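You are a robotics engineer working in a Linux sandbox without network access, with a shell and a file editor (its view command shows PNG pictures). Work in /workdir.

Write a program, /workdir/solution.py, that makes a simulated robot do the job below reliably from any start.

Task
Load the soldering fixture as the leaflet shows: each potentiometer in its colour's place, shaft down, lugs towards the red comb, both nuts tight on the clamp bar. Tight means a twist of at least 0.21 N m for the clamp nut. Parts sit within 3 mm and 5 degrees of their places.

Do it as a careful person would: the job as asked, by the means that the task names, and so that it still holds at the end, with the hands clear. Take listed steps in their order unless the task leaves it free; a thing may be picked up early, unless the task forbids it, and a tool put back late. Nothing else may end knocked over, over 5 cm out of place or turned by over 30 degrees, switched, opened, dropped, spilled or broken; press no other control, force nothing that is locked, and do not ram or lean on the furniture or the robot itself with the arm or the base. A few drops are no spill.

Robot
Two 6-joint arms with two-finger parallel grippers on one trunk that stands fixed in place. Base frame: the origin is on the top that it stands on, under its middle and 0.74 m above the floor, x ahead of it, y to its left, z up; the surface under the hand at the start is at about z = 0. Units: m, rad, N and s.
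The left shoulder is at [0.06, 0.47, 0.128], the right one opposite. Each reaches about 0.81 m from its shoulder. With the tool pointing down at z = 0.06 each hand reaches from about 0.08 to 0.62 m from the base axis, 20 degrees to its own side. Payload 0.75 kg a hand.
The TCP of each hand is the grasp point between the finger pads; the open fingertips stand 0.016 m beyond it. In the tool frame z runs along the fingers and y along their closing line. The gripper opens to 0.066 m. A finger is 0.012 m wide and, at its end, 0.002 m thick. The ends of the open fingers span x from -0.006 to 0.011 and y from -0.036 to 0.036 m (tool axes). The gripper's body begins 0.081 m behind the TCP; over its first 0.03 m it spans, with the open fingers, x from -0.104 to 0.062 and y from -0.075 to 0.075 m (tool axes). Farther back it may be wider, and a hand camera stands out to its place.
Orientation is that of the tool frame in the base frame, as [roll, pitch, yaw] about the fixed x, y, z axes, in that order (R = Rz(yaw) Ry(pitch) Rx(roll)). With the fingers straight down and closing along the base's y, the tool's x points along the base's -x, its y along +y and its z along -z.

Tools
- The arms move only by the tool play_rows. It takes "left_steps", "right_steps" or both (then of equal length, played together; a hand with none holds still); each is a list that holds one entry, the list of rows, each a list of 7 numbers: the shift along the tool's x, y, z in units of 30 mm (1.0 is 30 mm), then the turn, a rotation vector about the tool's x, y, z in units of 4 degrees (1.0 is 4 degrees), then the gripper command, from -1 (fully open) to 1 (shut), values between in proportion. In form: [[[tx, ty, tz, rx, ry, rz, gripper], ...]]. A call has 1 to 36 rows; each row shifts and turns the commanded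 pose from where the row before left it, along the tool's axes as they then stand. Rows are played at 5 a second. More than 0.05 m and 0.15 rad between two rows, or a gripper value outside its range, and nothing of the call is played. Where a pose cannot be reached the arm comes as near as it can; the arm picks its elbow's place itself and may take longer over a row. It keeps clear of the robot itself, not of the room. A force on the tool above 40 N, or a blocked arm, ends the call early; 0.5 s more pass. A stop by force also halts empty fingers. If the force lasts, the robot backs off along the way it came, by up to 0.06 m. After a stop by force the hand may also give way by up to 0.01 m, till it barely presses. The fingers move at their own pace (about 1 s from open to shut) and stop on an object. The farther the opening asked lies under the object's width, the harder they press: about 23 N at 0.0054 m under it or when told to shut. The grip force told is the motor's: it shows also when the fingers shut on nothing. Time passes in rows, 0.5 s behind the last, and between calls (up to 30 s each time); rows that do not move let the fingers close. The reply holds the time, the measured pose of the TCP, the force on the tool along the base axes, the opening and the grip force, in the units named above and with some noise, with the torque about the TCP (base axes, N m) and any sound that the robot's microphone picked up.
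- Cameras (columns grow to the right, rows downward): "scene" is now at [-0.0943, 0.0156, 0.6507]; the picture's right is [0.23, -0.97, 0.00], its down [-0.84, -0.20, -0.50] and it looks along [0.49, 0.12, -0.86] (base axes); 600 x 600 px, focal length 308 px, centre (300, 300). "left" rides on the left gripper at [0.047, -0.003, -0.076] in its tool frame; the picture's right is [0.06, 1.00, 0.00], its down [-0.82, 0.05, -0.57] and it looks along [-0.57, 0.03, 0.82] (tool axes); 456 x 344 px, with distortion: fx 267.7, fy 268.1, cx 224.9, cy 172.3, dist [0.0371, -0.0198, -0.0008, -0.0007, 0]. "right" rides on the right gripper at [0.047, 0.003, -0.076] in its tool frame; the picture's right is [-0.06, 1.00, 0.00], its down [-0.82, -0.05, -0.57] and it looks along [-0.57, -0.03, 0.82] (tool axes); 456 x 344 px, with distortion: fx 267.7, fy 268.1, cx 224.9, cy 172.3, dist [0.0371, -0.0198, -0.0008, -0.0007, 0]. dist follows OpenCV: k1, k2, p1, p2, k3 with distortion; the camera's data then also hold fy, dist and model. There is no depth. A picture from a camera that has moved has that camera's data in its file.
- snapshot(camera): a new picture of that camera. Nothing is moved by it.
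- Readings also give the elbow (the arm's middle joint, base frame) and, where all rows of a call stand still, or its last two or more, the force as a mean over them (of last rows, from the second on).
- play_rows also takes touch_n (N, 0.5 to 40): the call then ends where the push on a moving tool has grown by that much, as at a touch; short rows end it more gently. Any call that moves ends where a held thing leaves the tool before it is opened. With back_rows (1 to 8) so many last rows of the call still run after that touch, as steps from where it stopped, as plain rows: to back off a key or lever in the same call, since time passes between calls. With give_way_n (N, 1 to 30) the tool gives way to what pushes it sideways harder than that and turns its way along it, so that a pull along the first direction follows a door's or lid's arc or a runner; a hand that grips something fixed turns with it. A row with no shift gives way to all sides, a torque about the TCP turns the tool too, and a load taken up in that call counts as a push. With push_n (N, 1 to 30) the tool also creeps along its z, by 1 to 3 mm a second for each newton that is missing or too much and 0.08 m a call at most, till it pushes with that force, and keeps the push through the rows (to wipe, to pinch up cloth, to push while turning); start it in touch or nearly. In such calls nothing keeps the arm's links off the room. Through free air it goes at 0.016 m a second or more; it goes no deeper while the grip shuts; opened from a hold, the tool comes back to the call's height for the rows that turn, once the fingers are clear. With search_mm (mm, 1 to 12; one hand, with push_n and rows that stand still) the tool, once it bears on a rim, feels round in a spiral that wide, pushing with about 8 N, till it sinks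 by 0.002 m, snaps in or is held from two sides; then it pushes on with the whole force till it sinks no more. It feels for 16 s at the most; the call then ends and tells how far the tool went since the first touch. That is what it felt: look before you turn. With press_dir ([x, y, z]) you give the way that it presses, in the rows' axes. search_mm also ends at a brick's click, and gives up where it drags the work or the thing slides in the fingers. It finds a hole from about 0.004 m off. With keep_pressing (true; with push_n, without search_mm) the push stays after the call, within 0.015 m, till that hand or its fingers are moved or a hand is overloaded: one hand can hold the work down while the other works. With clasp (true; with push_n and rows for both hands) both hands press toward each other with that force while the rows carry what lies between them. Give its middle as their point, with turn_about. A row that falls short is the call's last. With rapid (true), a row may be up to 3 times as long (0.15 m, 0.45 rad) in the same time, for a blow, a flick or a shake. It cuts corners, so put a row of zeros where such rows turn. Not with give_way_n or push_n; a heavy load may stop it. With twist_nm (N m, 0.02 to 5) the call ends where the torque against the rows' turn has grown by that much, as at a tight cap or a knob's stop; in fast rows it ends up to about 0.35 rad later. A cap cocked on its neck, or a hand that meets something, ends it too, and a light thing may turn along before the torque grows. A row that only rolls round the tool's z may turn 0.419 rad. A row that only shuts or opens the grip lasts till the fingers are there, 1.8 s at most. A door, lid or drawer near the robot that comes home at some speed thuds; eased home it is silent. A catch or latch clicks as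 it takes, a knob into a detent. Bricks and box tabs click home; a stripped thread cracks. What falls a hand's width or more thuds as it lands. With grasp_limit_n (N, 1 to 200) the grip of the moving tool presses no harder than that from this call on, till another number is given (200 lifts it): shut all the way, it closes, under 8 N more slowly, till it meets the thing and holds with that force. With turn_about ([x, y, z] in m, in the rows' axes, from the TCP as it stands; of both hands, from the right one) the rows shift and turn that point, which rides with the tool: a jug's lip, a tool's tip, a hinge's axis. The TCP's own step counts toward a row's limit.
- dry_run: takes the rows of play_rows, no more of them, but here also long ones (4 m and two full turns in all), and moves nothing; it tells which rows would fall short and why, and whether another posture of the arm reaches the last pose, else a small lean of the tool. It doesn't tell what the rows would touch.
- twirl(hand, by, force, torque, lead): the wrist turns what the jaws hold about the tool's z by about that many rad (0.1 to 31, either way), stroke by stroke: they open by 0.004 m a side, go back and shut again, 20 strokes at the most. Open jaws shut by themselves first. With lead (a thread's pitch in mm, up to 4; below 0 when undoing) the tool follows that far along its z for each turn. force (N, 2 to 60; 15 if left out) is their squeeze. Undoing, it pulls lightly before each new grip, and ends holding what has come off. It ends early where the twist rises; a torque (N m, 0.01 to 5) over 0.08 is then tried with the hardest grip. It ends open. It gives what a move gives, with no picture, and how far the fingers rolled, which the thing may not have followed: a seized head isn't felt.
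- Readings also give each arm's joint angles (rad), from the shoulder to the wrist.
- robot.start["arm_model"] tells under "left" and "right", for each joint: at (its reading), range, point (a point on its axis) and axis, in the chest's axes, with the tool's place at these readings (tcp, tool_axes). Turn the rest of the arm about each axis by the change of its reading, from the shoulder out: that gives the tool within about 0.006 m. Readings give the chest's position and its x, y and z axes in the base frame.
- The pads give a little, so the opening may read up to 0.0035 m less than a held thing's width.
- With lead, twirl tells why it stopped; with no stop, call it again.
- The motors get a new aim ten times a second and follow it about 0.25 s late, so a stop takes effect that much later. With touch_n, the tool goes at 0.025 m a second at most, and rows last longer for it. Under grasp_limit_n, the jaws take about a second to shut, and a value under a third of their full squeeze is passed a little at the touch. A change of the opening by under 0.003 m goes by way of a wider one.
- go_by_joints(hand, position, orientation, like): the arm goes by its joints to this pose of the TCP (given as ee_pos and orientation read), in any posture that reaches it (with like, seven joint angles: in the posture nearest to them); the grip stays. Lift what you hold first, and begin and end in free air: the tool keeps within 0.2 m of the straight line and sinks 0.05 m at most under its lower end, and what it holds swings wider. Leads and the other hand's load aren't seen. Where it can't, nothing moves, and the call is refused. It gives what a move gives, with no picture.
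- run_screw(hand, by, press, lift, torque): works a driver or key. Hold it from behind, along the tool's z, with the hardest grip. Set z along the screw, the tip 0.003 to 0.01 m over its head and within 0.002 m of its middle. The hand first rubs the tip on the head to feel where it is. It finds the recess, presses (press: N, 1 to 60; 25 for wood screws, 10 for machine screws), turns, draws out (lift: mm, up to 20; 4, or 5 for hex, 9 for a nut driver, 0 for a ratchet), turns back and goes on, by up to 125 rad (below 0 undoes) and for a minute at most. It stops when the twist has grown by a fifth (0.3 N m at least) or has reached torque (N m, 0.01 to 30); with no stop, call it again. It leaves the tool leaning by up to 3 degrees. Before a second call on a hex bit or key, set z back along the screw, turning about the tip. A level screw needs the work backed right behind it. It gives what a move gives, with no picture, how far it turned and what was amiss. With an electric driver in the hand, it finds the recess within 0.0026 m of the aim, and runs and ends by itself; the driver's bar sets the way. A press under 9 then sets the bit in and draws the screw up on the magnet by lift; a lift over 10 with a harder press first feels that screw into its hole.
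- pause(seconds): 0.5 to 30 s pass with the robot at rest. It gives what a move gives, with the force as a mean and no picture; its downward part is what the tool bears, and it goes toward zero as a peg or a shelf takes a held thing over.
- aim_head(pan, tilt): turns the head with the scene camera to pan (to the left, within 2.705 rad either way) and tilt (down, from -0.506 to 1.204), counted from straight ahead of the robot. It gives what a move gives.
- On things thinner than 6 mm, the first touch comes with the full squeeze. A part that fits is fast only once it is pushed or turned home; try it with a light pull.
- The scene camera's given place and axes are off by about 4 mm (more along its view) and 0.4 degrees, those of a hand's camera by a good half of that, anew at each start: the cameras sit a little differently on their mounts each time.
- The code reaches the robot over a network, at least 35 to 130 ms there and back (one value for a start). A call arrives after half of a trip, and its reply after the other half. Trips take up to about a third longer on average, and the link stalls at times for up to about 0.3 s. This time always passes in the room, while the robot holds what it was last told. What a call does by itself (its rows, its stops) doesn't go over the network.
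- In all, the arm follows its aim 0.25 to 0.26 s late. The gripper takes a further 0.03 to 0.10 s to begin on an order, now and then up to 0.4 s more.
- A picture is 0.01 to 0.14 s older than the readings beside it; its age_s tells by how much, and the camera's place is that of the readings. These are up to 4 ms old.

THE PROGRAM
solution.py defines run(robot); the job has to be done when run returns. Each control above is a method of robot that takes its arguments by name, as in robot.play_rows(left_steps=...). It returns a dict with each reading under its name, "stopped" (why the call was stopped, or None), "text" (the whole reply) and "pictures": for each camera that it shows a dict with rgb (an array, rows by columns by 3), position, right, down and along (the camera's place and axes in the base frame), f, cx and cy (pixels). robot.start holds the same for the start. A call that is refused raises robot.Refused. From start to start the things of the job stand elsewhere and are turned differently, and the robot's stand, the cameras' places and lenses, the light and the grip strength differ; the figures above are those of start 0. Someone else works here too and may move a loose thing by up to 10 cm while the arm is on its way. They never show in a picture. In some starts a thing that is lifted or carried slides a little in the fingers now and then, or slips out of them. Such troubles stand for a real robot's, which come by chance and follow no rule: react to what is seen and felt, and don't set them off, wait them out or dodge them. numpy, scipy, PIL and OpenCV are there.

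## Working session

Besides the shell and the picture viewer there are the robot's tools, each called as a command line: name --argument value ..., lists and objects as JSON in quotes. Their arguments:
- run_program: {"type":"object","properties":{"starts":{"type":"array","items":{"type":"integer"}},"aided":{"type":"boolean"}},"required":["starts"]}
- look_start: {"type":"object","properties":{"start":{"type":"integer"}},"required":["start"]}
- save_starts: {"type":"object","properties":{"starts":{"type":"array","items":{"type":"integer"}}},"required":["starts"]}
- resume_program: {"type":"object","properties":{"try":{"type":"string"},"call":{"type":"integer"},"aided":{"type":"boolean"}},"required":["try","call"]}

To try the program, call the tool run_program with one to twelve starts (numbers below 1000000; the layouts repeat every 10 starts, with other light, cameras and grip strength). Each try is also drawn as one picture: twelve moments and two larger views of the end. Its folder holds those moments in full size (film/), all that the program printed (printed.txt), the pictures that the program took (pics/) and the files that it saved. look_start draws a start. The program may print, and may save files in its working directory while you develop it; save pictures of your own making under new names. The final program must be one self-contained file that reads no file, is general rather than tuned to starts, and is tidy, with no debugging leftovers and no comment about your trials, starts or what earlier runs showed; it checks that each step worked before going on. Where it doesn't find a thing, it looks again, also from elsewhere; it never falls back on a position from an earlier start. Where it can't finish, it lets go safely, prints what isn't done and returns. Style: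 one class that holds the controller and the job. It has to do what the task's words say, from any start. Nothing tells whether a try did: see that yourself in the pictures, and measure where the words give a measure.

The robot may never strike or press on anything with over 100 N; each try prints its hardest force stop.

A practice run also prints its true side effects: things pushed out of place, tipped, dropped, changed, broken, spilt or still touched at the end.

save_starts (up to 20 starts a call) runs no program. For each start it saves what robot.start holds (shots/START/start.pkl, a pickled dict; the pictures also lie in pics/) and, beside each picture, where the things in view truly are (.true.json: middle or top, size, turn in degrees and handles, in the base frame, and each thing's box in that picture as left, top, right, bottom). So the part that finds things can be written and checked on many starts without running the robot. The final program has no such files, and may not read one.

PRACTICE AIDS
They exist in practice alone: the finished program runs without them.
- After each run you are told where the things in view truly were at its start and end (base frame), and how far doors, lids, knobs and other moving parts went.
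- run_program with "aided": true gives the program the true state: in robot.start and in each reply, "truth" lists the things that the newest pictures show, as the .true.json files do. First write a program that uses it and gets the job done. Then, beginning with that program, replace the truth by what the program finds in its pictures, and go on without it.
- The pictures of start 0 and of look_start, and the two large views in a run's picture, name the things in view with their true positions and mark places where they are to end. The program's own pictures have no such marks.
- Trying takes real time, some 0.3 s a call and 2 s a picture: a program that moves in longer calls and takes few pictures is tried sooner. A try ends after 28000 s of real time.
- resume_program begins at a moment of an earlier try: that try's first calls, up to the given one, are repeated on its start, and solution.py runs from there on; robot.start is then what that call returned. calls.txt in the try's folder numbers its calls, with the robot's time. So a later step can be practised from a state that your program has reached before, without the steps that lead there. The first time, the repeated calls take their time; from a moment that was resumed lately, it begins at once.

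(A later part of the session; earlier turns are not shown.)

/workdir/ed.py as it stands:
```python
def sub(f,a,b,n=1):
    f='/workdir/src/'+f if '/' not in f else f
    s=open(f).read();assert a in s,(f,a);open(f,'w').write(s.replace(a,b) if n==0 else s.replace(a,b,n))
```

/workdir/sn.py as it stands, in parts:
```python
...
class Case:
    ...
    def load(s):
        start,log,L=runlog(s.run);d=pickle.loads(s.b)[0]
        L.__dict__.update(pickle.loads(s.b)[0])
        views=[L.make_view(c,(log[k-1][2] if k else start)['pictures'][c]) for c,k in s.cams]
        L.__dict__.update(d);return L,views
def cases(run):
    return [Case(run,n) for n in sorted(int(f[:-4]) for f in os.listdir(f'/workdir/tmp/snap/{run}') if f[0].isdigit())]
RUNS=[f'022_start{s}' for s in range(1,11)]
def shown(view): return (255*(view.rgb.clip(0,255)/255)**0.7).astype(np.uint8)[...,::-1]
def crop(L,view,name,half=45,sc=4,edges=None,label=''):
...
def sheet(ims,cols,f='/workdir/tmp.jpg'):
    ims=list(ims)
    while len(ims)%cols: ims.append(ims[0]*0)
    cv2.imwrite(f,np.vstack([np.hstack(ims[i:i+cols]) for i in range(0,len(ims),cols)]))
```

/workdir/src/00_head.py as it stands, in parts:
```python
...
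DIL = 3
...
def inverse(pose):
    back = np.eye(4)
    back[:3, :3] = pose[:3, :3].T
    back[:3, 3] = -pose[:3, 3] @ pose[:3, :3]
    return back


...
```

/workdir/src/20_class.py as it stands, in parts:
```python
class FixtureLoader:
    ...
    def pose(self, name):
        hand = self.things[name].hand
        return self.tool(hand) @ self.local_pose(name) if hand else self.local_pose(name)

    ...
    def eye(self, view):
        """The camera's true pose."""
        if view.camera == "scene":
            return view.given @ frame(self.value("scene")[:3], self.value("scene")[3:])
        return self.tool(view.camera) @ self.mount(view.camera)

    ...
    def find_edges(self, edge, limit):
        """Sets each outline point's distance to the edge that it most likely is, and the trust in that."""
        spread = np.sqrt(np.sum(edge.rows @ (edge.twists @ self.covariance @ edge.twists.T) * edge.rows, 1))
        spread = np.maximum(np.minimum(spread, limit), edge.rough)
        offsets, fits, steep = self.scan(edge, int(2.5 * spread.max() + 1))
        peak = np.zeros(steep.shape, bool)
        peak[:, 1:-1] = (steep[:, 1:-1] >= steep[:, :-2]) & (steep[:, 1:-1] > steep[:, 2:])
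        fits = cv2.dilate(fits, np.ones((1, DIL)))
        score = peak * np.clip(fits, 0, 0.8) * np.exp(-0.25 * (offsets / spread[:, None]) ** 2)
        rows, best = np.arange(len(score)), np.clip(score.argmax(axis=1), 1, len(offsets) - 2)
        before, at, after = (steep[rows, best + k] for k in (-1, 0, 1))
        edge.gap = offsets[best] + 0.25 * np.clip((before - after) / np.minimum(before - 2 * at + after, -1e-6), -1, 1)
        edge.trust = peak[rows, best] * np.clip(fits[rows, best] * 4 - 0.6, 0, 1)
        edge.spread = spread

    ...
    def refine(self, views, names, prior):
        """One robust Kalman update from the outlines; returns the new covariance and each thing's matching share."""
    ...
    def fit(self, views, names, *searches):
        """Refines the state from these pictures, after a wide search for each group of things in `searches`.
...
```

```bash
cd /workdir; cat src/60_job.py; cat dev.py; cat sn.py; cat t12.py
```

```text
    # ------------------------------------------------------------------ the job

    @staticmethod
    def steps():
        """The leaflet's steps: the part, what it sits on and how, the height at which it enters, the tool's most lean."""
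        def step(label, kind, base, place, rise, yaws=(0,), lean=30):
            seats = [frame(np.multiply(place, MM), (0, 0, yaw * DEG)) for yaw in yaws]
            return SimpleNamespace(label=label, kind=kind, base=base, seats=seats, rise=rise * MM, lean=lean,
                                   part=None, seat=None, turned=0, done=False)
        clamp_seat, stud = NEST_TOP + POT_TOP - SHAFT, STUD_TOP - PLATE_TOP
        nut_seat = clamp_seat + CLAMP_TOP
        listed = [step("the nest bar", "nest", "plate", (0, 0, PLATE_TOP), stud),
                  step("the comb", "comb", "plate", (0, PIN_Y, PLATE_TOP), PIN_TOP - PLATE_TOP, (0, 180))]
        listed += [step(f"the {colour} potentiometer for place {k + 1}", colour, "nest", (x, 0, NEST_TOP - SHAFT), SHAFT, lean=40)
                   for colour in COLOURS for k, x in enumerate(PLACES_X) if PLACE_COLOURS[k] == colour]
        listed.append(step("the clamp bar", "clamp", "nest", (0, 0, clamp_seat), stud - clamp_seat, (0, 180)))
        left, right = (step(f"the {side} nut", "nut", "nest", (-s * STUD_X, 0, nut_seat), stud - nut_seat, range(0, 360, 90), 0)
                       for side, s in SIDE.items())
        return listed + [left, right] + [SimpleNamespace(label=f"tightening {nut.label}", kind="twist", nut=nut, done=False)
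                                         for nut in (right, left, right)]

    def open_step(self):
        return next((step for step in self.todo if not step.done), None)

    def find_fixture(self):
        """Finds the fixture and all about it, if need be with the arms out of the way and the head turned."""
        start = self.note(self.robot.start)
        for hand in SIDE:
            self.fit_fingers(self.make_view(hand, start["pictures"][hand]))
        view = self.make_view("scene", start["pictures"]["scene"])
        gazes = [(0.25, 0.85), (-0.15, 1.05), (0.65, 1.05), (0.25, 1.05)]
        while not self.find_block(view, "plate"):
            if not gazes:
                raise RuntimeError("the fixture's plate is not in sight")
            self.park_both()
            pan, tilt = gazes.pop()
            self.note(self.robot.aim_head(pan=pan, tilt=tilt))
            view = self.view("scene")
        self.put("plate", "plate", self.pose("plate"), [0] * 6)
        self.find_leaflet(view)
        self.find_block(view, "rack")
        self.park_both()
        self.survey()

    def loose(self, *kinds):
        return [name for name in self.named(*kinds) if not self.things[name].seated]

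    def choose(self, kind):
        """The loose part of a kind to take next: one that lies on the fixture, else one little tried and near."""
        if not self.loose(kind):
            self.seek(kind)
        name = min(self.loose(kind), key=lambda name: (not self.on_fixture(name), self.tries[name],
                                                       np.linalg.norm((self.pose(name) - self.tool("left"))[:2, 3])))
        self.tries[name] += 1
        return name

    def fetch(self, step):
        """Takes up a part for a step, by way of the table if it must be turned over or handed across."""
        name = self.choose(step.kind)
        for _ in range(8):
            if step.kind in COLOURS and not self.things[name].examined:
                self.examine(name)
            if move := self.plan(name, step):
                self.pick(move.hand, name, move.grasp)
                if move.spot is None:
                    return name, move.seat
                self.put_down(name, move.spot)
            elif self.things[other := self.blocker(name, step)].kind in COLOURS and not self.things[other].examined:
                self.examine(other)
            elif self.things[other].kind == step.kind and not self.tries[other]:
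                name = other
            else:
                self.move_aside(other)
        raise RuntimeError(f"{step.label} does not come to hand")

    def load(self, step):
        """Does one step, or what is left of it."""
        if step.part:
            self.visit_nut(step)
        else:
            name, seat = self.fetch(step)
            self.insert(name, step, seat)
            if step.kind == "nut":
                self.start_nut(name, step)
                self.grip("left", self.wide(name))
            else:
                self.seat(name, step, seat)
        if step.kind == "nut":
            self.run_down(step)
        step.done = True

    def inspect(self, *kinds):
        """Looks along the fixture from close by; returns the steps of these kinds whose parts do not sit right."""
        steps = [step for step in self.todo if step.kind in kinds]
        for step in steps:
            spread = [0.3, 0.3, 0.6, 1, 1, 1] if step.kind in COLOURS else [0.2, 0.2, 0.5, 0.2, 0.15, 0.05]
            self.loosen(step.part, in_units(spread))
        self.park("right")
        best = Counter()
        for x in (-95, 0, 95):
            self.face("left", apply(self.pose("plate"), (x * MM, 0, 0.04)), 0.16, (0, -30, 30, -60), skip=list(self.things))
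            best |= self.look([self.view("left")])
        return [step for step in steps if best[step.part] < self.MATCH or not self.sits(step)]

    def on_fixture(self, name):
        x, y, _ = apply(inverse(self.pose("plate")) @ self.pose(name), self.shapes[self.things[name].kind].cloud).T / MM
        return np.any((np.abs(x) < 158) & (-76 < y) & (y < 22))

    def clear_fixture(self, step):
        """Takes loose parts that have come to lie on the fixture, and that this step has no use for, to the table."""
        for name in self.loose(*set(WIDTH) - {step.kind}):
            if name in self.things and self.on_fixture(name):
                self.move_aside(name)

    def free_hand(self, hand):
        """After a trouble: opens an empty hand, sets down what a hand still holds, and lifts it clear."""
        arm, name = self.arms[hand], self.load_of(hand)
        if name and arm.opening < 5 * MM:
            self.forget(name)
        elif name:
            self.set_aside(name)
        if arm.grip > 0.99:
            self.grip(hand, max(arm.opening + 0.008, 0.025))
        if (low := 0.11 - self.tool(hand)[2, 3]) > 0:
            self.lift(hand, low)

    def recover(self):
        """Frees both hands and looks over the bench anew."""
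        self.note(self.robot.pause(seconds=1))
        for hand in SIDE:
            self.free_hand(hand)
        self.park_both()
        self.survey()

    def advance(self):
        """Does the next thing that is open."""
        step = self.open_step()
        if self.uncalibrated:
            self.calibrate(self.uncalibrated[0])
            self.uncalibrated.pop(0)
        elif step.kind == "twist":
            self.tighten(step.nut)
            step.done = True
        elif step.kind == "clamp" and (wrong := self.inspect("comb", *COLOURS)):
            for step in wrong:
                self.things[step.part].seated = self.things[step.part].examined = step.done = False
                step.part = None
            raise RuntimeError(f"{step.label} does not sit right")
        else:
            self.clear_fixture(step)
            self.load(step)

    def work(self):
        """The whole job. A trouble is met by freeing the hands, looking again and going on from what is found."""
        troubles, upset = Counter(), False
        self.find_fixture()
        while self.open_step() and max(troubles.values(), default=0) < 8:
            try:
                if upset:
                    self.recover()
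                upset = False
                self.advance()
            except (RuntimeError, self.robot.Refused) as trouble:
                print("trouble:", trouble)
                troubles[sum(step.done for step in self.todo)] += 1
                upset = True
        if not self.open_step():
            for step in self.inspect("comb", "clamp", "nut"):
                step.done = False

    def finish(self):
        """Leaves the hands empty and clear, and tells what is not done."""
        for action, hand in product((self.free_hand, self.park), ("right", "left")):
            try:
                action(hand)
            except (RuntimeError, self.robot.Refused) as trouble:
                print("trouble:", trouble)
        undone = dict.fromkeys(step.label for step in self.todo if not step.done)
        print("Not done: " + ", ".join(undone) if undone else "The fixture is loaded and both nuts are tight.")


def run(robot):
    loader = FixtureLoader(robot)
    try:
        loader.work()
    except (RuntimeError, robot.Refused) as trouble:
        print("trouble:", trouble)
    loader.finish()

# ---------------------------------------------------------------- development only
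import pickle, time, os, traceback, functools
np.set_printoptions(precision=2, suppress=True, linewidth=200)
class Recorder:
    def __init__(self, robot, start=None, calls=0):
        self._r = robot; self.log = []; self.start = start or robot.start; self.Refused = robot.Refused; self.calls = calls; self.t = 0; self.last = robot.start
    def __getattr__(self, name):
        f = getattr(self._r, name)
        def call(**k):
            self.calls += 1
            try: r = f(**k)
            except self.Refused as e:
                self.log.append((name, k, {'refused': str(e)})); print('REFUSED', name, e); raise
            self.t = r.get('t', self.t)
            if 't' in r: self.last = r
            if r.get('stopped') or name == 'twirl' or 'sound' in r.get('text', '') or 'heard' in r.get('text', ''):
                print('   !!', name, [l for l in r['text'].splitlines() if not l.startswith(('left_', 'right_', 'chest', 'head', 'left joints', 'right joints'))])
            self.log.append((name, k, r)); return r
        return call
    def save(self):
        pickle.dump((self.start, self.log), open('log.pkl', 'wb'))
def overlay(L, view, sc=2):
    im = cv2.resize((255*(view.rgb.clip(0,255)/255)**0.7).astype(np.uint8)[...,::-1], None, fx=sc, fy=sc, interpolation=cv2.INTER_CUBIC)
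    for e in L.edges:
        if e.view is view:
            for i, p in enumerate(e.pixel):
                ok = e.trust[i] > 0.2 and abs(e.miss[i]) < e.rough[i]
                cv2.circle(im, tuple(np.int32(((p+.5)*sc-.5)*16).tolist()), 12, (0,255,0) if ok else (0,0,255), -1, cv2.LINE_AA, 4)
    return im
def mm(T): 
    t = twist_of(T); return ' '.join(f'{v:.2f}' for v in np.r_[t[:3]*1e3, t[3:]/DEG])
class Dev(FixtureLoader):
    fits = 0
    def say(self, *a): print(f'[{self.robot.calls} {self.robot.t:.0f}s]', *a, flush=True)
    def view(self, camera):
        v = super().view(camera); v.call = self.robot.calls; return v
    def fit(self, views, names, *s):
        before = {h: self.tool(h) for h in SIDE}; loc = {n: self.local_pose(n) for n in names if self.things[n].hand}
        m = super().fit(views, names, *s); self.fits += 1
        cams = [v.camera for v in views]
        self.say('  fit', self.fits, cams, {k: round(float(x), 2) for k, x in m.items()},
                 *[f'd{h[0]} {mm(inverse(before[h]) @ self.tool(h))}' for h in SIDE if h in cams],
                 *[f'| in hand {mm(inverse(p) @ self.local_pose(n))}' for n, p in loc.items() if 'finger' not in n])
        for v in views: cv2.imwrite(f'f{self.fits:03d}_{v.camera}.jpg', overlay(self, v), [cv2.IMWRITE_JPEG_QUALITY, 88])
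        return m
    def glide(self, hand, path, touching=False):
        super().glide(hand, path, touching)
        self.say('  glide', hand[0], len(path), 'touch' if touching else '', 'dq', (self.arms[hand].q - path[-1])*1e3, 'miss mm', ((self.tool(hand) - self.tool(hand, path[-1]))[:3, 3])*1e3, 'F', self.robot.last[hand + '_wrist_force'])
    def settle(self, hand, key, goal, tolerance):
        super().settle(hand, key, goal, tolerance); self.say(' settled', mm(inverse(goal) @ self.tool(hand) @ key))
    def line(self, hand, pose, pace=0.012, touching=False):
        super().line(hand, pose, pace, touching); n = self.load_of(hand)
        if touching and n: self.say(' touched', n, mm(inverse(pose @ self.local_pose(n)) @ self.pose(n)), 'z', round(self.pose(n)[2, 3]*1e3, 1), 'push', self.arms[hand].push)
    def release(self, name, pose, spread):
        self.say('release', name, mm(inverse(pose) @ self.pose(name))); super().release(name, pose, spread)
    def grip(self, hand, opening):
        super().grip(hand, opening); self.say('  grip', hand, opening, self.arms[hand].opening, self.robot.last[hand + '_grip_force'])
    def plan(self, name, step, skip=()):
        t = time.time(); m = super().plan(name, step, skip)
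        if m is None or skip: self.say('plan', name, skip, bool(m), round(time.time() - t, 1)); return m
        self.say('plan', name, mm(self.pose(name)), m.hand, 'grasp', mm(m.grasp.pose), 'seat' if m.spot is None else 'spot ' + mm(m.spot), round(time.time() - t, 1)); return m
    def route(self, hand, goal, opening, margin):
        t = time.time(); r = super().route(hand, goal, opening, margin)
        self.say('  route', hand, margin, r and len(r), self.tool(hand, goal)[:3, 3]*1e3, goal, round(time.time() - t, 1)); return r
    def checkpoint(self, tag):
        d = {k: v for k, v in self.__dict__.items() if k not in ('robot', 'shapes', 'surface', 'edges')}
        pickle.dump((self.robot.start, self.robot.calls, d), open(f'cp_{self.robot.calls}.pkl', 'wb')); self.say('CHECKPOINT', tag, self.robot.calls)
    def advance(self):
        self.checkpoint('advance %d' % sum(s.done for s in self.todo)); self.robot.save(); super().advance()
    def recover(self):
        self.checkpoint('recover'); self.robot.save(); super().recover()
    def find_fixture(self):
        if 'plate' not in self.things: super().find_fixture()
    def blocker(self, name, step):
        r = super().blocker(name, step); self.say('BLOCKER', name, r); return r
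    def catch_thread(self):
        r = super().catch_thread(); self.say('CATCH', r); return r
    def feel_stroke(self):
        n = len(self.robot.log); r = super().feel_stroke()
        self.say('STROKE', r, ' '.join('%.2f/%.1f' % (x['left_wrist_torque'][2], x['left_opening']*1e3) for _, _, x in self.robot.log[n:])); return r
    def sits(self, step):
        r = super().sits(step); self.say('SITS', step.part, r, mm(inverse(self.pose(step.base) @ step.seat) @ self.pose(step.part))); return r
    def survey(self):
        super().survey(); self.say('SURVEY', {n: (self.pose(n)[:3, 3]*1e3).round().tolist() for n, t in self.things.items() if not t.seated})
    def identify(self, views, name):
        r = super().identify(views, name); self.say('identify', name, r, mm(self.pose(name))); return r
def revive(robot, path):
    start, calls, d = pickle.load(open(path, 'rb')); R = Recorder(robot, start, calls); L = Dev(R); L.__dict__.update(d); return L
def run(robot):
    L = revive(robot, RESUME) if RESUME else Dev(Recorder(robot))
    try: experiment(L)
    except Exception: print(traceback.format_exc())
    L.robot.save()
"""Offline access to the saved fits: for c in cases(run): L,views=c.load()"""
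import pickle,sys,glob,os,functools,numpy as np
from types import SimpleNamespace
src=''.join(open(f).read() for f in sorted(glob.glob('/workdir/'+os.environ.get('SRC','src')+'/[0-9]*.py')))
for a,b in eval(os.environ.get('SUBS','[]')):
    assert a in src,a
    src=src.replace(a,b)
_b=f'/workdir/tmp/built{os.getpid()}.py';open(_b,'w').write(src)
exec(compile(src,_b,'exec'));cv2.setNumThreads(1)
import atexit;atexit.register(lambda:os.remove(_b))
np.set_printoptions(precision=2,suppress=True,linewidth=200)
def mm(T):
    t=twist_of(T);return ' '.join(f'{v:.1f}' for v in np.r_[t[:3]*1e3,t[3:]/DEG])
@lru_cache(1)
def runlog(run):
    start,log=pickle.load(open(f'/workdir/runs/{run}/log.pkl','rb'));return start,log,FixtureLoader(SimpleNamespace(start=start))
class Case:
    def __init__(s,run,n):
        s.run,s.n=run,n;s.b,s.match,s.stack=pickle.load(open(f'/workdir/tmp/snap/{run}/{n}.pkl','rb'))
        s.d,s.cams,s.names,s.searches=pickle.loads(s.b)
    def load(s):
        start,log,L=runlog(s.run);d=pickle.loads(s.b)[0]
        L.__dict__.update(pickle.loads(s.b)[0])
        views=[L.make_view(c,(log[k-1][2] if k else start)['pictures'][c]) for c,k in s.cams]
        L.__dict__.update(d);return L,views
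def cases(run):
    return [Case(run,n) for n in sorted(int(f[:-4]) for f in os.listdir(f'/workdir/tmp/snap/{run}') if f[0].isdigit())]
RUNS=[f'022_start{s}' for s in range(1,11)]
def shown(view): return (255*(view.rgb.clip(0,255)/255)**0.7).astype(np.uint8)[...,::-1]
def crop(L,view,name,half=45,sc=4,edges=None,label=''):
    p=L.pot_pixel(view,name)[0] if isinstance(name,str) else np.array(name,float)
    im=cv2.resize(cv2.getRectSubPix(shown(view),(2*half,2*half),tuple(p)),None,fx=sc,fy=sc,interpolation=cv2.INTER_CUBIC)
    for e in edges or ():
        if e.view is view:
            for i,q in enumerate(e.pixel):
                ok=not hasattr(e,'trust') or e.trust[i]>0.2 and abs(e.miss[i])<e.rough[i]
                cv2.circle(im,tuple(np.int32(((q-p+half)*sc-.5)*16).tolist()),20,(0,255,0) if ok else (0,0,255),-1,cv2.LINE_AA,4)
    cv2.putText(im,label,(3,14),0,0.45,(0,255,255),1);return im
def sheet(ims,cols,f='/workdir/tmp.jpg'):
    ims=list(ims)
    while len(ims)%cols: ims.append(ims[0]*0)
    cv2.imwrite(f,np.vstack([np.hstack(ims[i:i+cols]) for i in range(0,len(ims),cols)]))
from sn import *
# residual statistics of the edges, by kind/tone and by brightness ratio
rows=[];shares={}
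for run in RUNS[int(sys.argv[1])::int(sys.argv[2])]:
  for c in cases(run)[::int(sys.argv[3])]:
    if 'look' not in c.stack or c.stack[-1]=='settle_pot': continue
    L,V=c.load();m=L.fit(V,c.names,*c.searches)
    for n,x in m.items(): shares.setdefault((L.things[n].kind.replace('blue','green'),bool(L.things[n].hand),V[0].camera=='scene'),[]).append(x)
    for e in L.edges:
        if e.view.camera=='scene' or not hasattr(e,'miss'): continue
        s=lambda k:cv2.remap(e.view.rgb,np.float32(e.pixel+k*e.normal)[None],None,cv2.INTER_LINEAR)[0].mean(1)
        r=np.log((s(2.5)+5)/(s(-2.5)+5));ok=(e.trust>0.3)&(abs(e.miss)<2)
        rows+=[(L.things[e.name].kind.replace('blue','green')+' '+t.replace('blue','green'),a,b) for t,a,b in zip(e.tone[ok],r[ok],e.miss[ok])]
K=np.array([r[0] for r in rows]);R=np.array([r[1:] for r in rows])
for k in sorted(set(K)):
    a=R[K==k];out=f'{k:14s} {len(a):6d} sd {a[:,1].std():.2f} |'
    for lo,hi in((-9,-1),(-1,-.4),(-.4,.4),(.4,1),(1,9)):
        b=a[(a[:,0]>lo)&(a[:,0]<hi),1];out+=f' {np.median(b):5.2f}' if len(b)>30 else '    --'
    print(out)
for k,v in sorted(shares.items()): print(k,len(v),np.percentile(v,[0,10,50]))
```

```bash
cd /workdir; cat ed.py t13.py t11.py; python - <<'E'
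from ed import sub
sub('src/00_head.py','DIL = 3\n','')
sub('src/20_class.py','np.ones((1, DIL))','np.ones((1, 5))')
E
cat > t14.py <<'E'
from sn import *
run,n=sys.argv[1],int(sys.argv[2])
c=Case(run,n);L,V=c.load();m=L.fit(V,c.names,*c.searches);print(c.stack,{k:round(v,2) for k,v in m.items()})
L.refine(V,list(m),L.state.copy())
v=V[0];sc=3
im=cv2.resize(shown(v),None,fx=sc,fy=sc,interpolation=cv2.INTER_CUBIC)
for e in L.edges:
    if e.view is v:
        for i,q in enumerate(e.pixel):
            ok=e.trust[i]>0.2 and abs(e.miss[i])<e.rough[i]
            cv2.circle(im,tuple(np.int32(((q+.5)*sc-.5)*16).tolist()),16,(0,255,0) if ok else (255,0,255),-1,cv2.LINE_AA,4)
cv2.imwrite('tmp.jpg',im)
E
python t14.py 022_start5 99
```

```text
def sub(f,a,b,n=1):
    f='/workdir/src/'+f if '/' not in f else f
    s=open(f).read();assert a in s,(f,a);open(f,'w').write(s.replace(a,b) if n==0 else s.replace(a,b,n))
from sn import *
# t13 run n name : profile across the edges
run,n,name=sys.argv[1],int(sys.argv[2]),sys.argv[3]
c=Case(run,n);L,V=c.load();L.MATCH=0;m=L.fit(V,c.names,*c.searches);print(c.match,m)
e=next(e for e in L.edges if e.name==name)
o,f,s=L.scan(e,3)
for i in range(0,len(e.pixel),len(e.pixel)//6): print(e.tone[i],e.pixel[i],'miss',e.miss[i].round(2),e.trust[i].round(2),'\n  ',f[i],'\n  ',s[i])
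im=cv2.resize(shown(V[0]),None,fx=3,fy=3,interpolation=cv2.INTER_CUBIC)
for e in L.edges:
    if e.view is V[0]:
        for i,p in enumerate(e.pixel): cv2.circle(im,tuple(np.int32(((p+.5)*3-.5)*16).tolist()),16,(0,255,0) if e.trust[i]>.2 and abs(e.miss[i])<1 else (0,0,255) if e.trust[i]>.2 else (255,0,0),-1,cv2.LINE_AA,4)
cv2.imwrite('tmp.jpg',im)
from sn import *
# mean rectified pictures of upright pots, at several heights
acc={z:0 for z in (32,21.5)};n=0
g=np.arange(-24,24,0.1);X,Y=np.meshgrid(g,g);data=[]
for run in RUNS:
  if not os.path.exists(f'tmp/snap/{run}/30.pkl'): continue
  for c in cases(run):
    if 'confirm' in c.stack and c.searches[-1] and c.searches[-1][0].startswith(COLOURS):
        name=c.searches[-1][0];L,V=c.load();m=L.fit(V,c.names,*c.searches)
        P=L.pose(name)
        if P[2,2]<0.999 or m.get(name,0)<0.75 or (run=='022_start5' and name=='green 3'): continue
        o=(inverse(P)@L.eye(V[0]))[:3,3];data.append((run,c.n,name,o))
        if o[1]<-0.02:
            for z in acc:
                px=np.float32(L.pixels(V[0],apply(inverse(L.eye(V[0]))@P,np.stack([X,Y,X*0+z],-1)*MM)))
                acc[z]=acc[z]+cv2.remap(V[0].rgb,px,None,cv2.INTER_CUBIC)
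            n+=1
print(n,len(data));pickle.dump(data,open('tmp/up.pkl','wb'))
ims=[cv2.resize(np.uint8((a/n*1.3).clip(0,255))[...,::-1],None,fx=2,fy=2) for a in acc.values()]
for im in ims:
    for k in range(0,48,4): cv2.line(im,(k*20,0),(k*20,15),(0,255,255));cv2.line(im,(0,k*20),(15,k*20),(0,255,255));cv2.putText(im,str(k-24),(18,k*20+4),0,.4,(0,255,255));cv2.putText(im,str(k-24),(k*20-6,28),0,.4,(0,255,255))
sheet(ims,2)
['work', 'advance', 'advance', 'inspect', 'look'] {'plate': np.float64(1.0), 'rack': np.float64(1.0), 'nest': np.float64(0.88), 'comb': np.float64(0.46), 'green 1': np.float64(0.71), 'green 2': np.float64(1.0), 'green 3': np.float64(0.91), 'blue 6': np.float64(0.96), 'blue 7': np.float64(1.0), 'blue 8': np.float64(0.93)}
```

View /workdir/tmp.jpg

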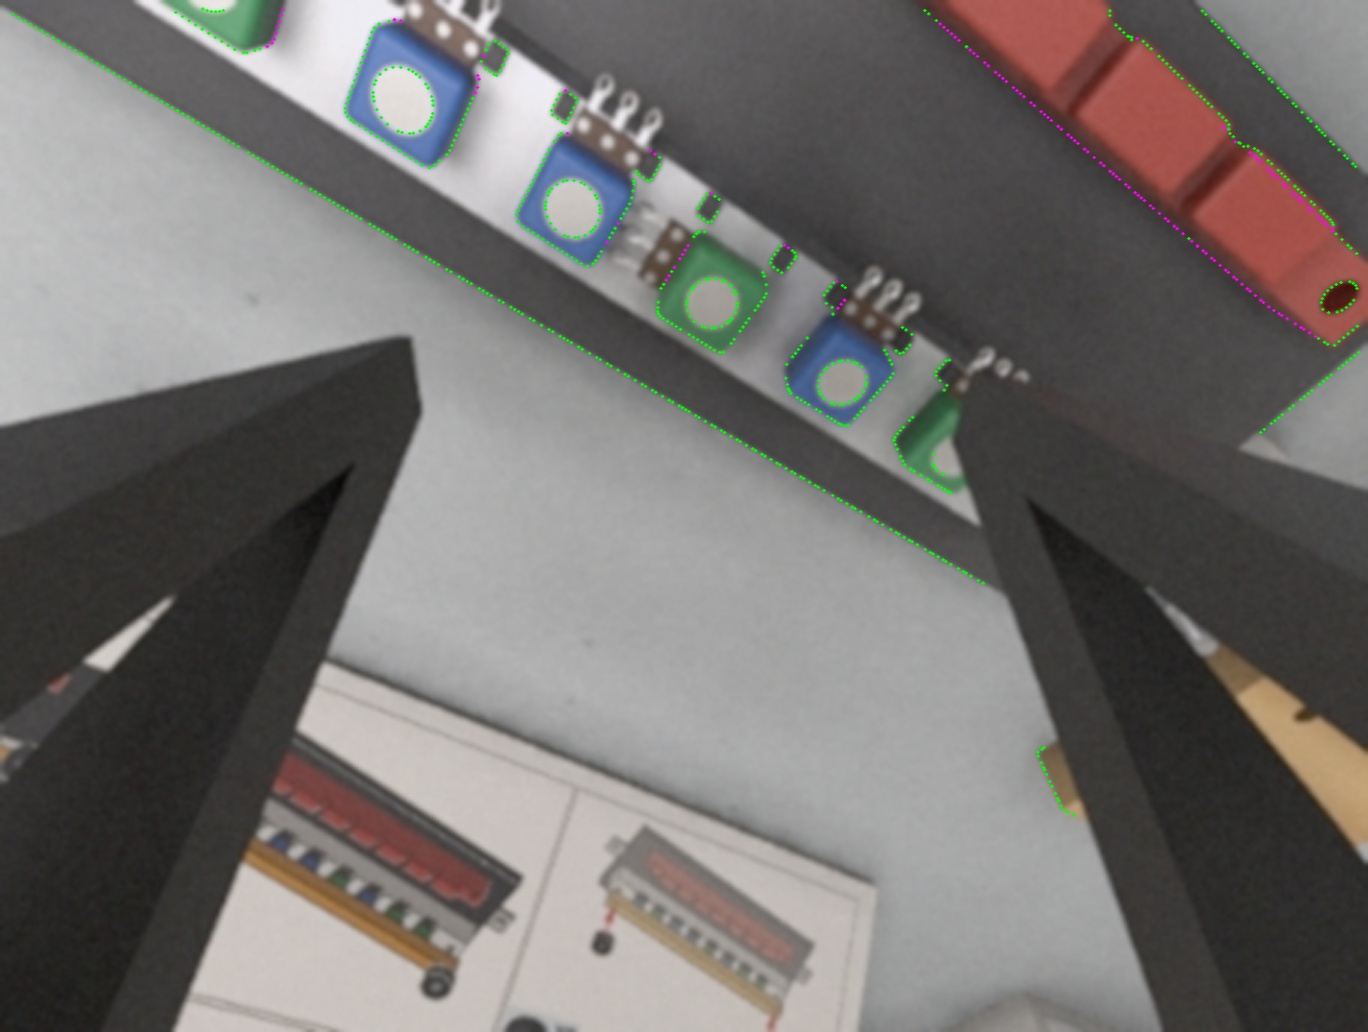

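```bash
cd /workdir; cat > t15.py <<'E'
from sn import *
# crops of the comb from several views
ims=[]
for run in RUNS:
  k=0
  for c in cases(run):
    if 'comb' in c.names and c.cams[0][0]=='left' and ('inspect' in c.stack or ('confirm' in c.stack and c.searches[-1]==['comb']) or ('seat' in c.stack and c.searches[-1]==['comb'])):
        L,V=c.load();m=L.fit(V,c.names,*c.searches)
        if 'comb' not in m: continue
        L.refine(V,list(m),L.state.copy())
        e=[e for e in L.edges if e.name=='comb' and e.view is V[0]]
        if not e: continue
        e=e[0]
        print(run,c.n,c.stack[-3:],round(m['comb'],2),len(e.pixel),(inverse(L.pose('comb'))@L.eye(V[0]))[:3,3]*1e3)
E
python t15.py
```

```text
022_start1 34 ['pick', 'confirm', 'look'] 0.94 532 [  5.35  -0.85 134.61]
022_start1 48 ['pick', 'confirm', 'look'] 0.9 532 [  5.39  -2.67 133.51]
022_start1 53 ['load', 'seat', 'look'] 0.82 511 [  8.8   -0.65 130.95]
022_start2 31 ['pick', 'confirm', 'look'] 0.9 498 [ 42.38   1.85 123.69]
022_start2 34 ['load', 'seat', 'look'] 0.97 506 [ 39.36  -0.23 124.3 ]
022_start4 31 ['pick', 'confirm', 'look'] 0.97 564 [-11.46  -1.08 136.67]
022_start4 35 ['load', 'seat', 'look'] 0.8 564 [ -8.11  -3.56 133.68]
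022_start5 35 ['pick', 'confirm', 'look'] 0.89 463 [ 44.38   4.49 124.03]
022_start5 38 ['load', 'seat', 'look'] 0.87 453 [ 42.77   5.42 124.17]
022_start5 98 ['advance', 'inspect', 'look'] 0.5 44 [-68.79  24.74 183.09]
022_start5 99 ['advance', 'inspect', 'look'] 0.46 202 [ 22.25  22.49 182.53]
022_start5 100 ['advance', 'inspect', 'look'] 0.35 173 [118.51  23.43 179.78]
022_start6 28 ['pick', 'confirm', 'look'] 0.88 488 [ 47.29   3.78 125.66]
022_start6 31 ['load', 'seat', 'look'] 0.88 457 [ 44.14   4.96 123.19]
022_start6 107 ['advance', 'inspect', 'look'] 0.98 78 [-134.48   40.19  180.64]
022_start6 108 ['advance', 'inspect', 'look'] 0.96 142 [-41.76  39.1  183.9 ]
022_start6 109 ['advance', 'inspect', 'look'] 0.93 74 [ 51.7   39.83 181.93]
022_start7 29 ['pick', 'confirm', 'look'] 0.91 498 [ 40.03  -2.43 120.38]
022_start7 33 ['load', 'seat', 'look'] 0.85 468 [ 40.22   3.36 119.94]
022_start8 28 ['pick', 'confirm', 'look'] 0.86 480 [-43.22  -4.84 130.02]
022_start8 31 ['load', 'seat', 'look'] 0.89 499 [-41.32  -3.24 125.99]
022_start8 92 ['advance', 'inspect', 'look'] 0.96 127 [134.2  -41.48 180.  ]
022_start8 93 ['advance', 'inspect', 'look'] 0.97 128 [ 41.52 -43.75 182.03]
022_start8 94 ['advance', 'inspect', 'look'] 0.93 75 [-52.77 -41.99 182.42]
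022_start8 116 ['work', 'inspect', 'look'] 0.67 24 [ 71.94 -26.68 178.62]
022_start8 117 ['work', 'inspect', 'look'] 0.61 128 [-21.63 -25.11 183.38]
022_start8 118 ['work', 'inspect', 'look'] 0.45 140 [-115.21  -23.82  184.42]
022_start9 29 ['pick', 'confirm', 'look'] 0.83 501 [ 47.83   4.02 127.63]
022_start9 33 ['load', 'seat', 'look'] 0.81 486 [ 44.72   4.15 126.02]
022_start10 28 ['pick', 'confirm', 'look'] 0.92 506 [ 45.08   0.44 126.99]
022_start10 31 ['load', 'seat', 'look'] 0.98 500 [ 42.68   0.52 128.91]
022_start10 93 ['advance', 'inspect', 'look'] 0.56 41 [-69.73  23.62 182.45]
022_start10 94 ['advance', 'inspect', 'look'] 0.41 188 [ 24.34  22.89 180.12]
022_start10 95 ['advance', 'inspect', 'look'] 0.34 179 [117.81  22.95 180.85]
```

```bash
cd /workdir; cat > t15.py <<'E'
from sn import *
ims=[]
for run,n,x in (('022_start5',99,-60),('022_start5',99,-115),('022_start10',94,-50),('022_start6',108,-110),('022_start8',117,60),('022_start1',34,-60)):
    c=Case(run,n);L,V=c.load();m=L.fit(V,c.names,*c.searches)
    L.refine(V,list(m),L.state.copy())
    e=[e for e in L.edges if e.name=='comb' and e.view is V[0]][0]
    p=e.pixel[len(e.pixel)//2] if n!=99 else e.pixel[np.argsort(e.pixel[:,0])[len(e.pixel)//2 if x==-60 else -20]]
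    ims.append(crop(L,V[0],p,38,6,L.edges,f'{run} {n}'))
sheet(ims,3)
E
python t15.py
```

```text
(no output)
```

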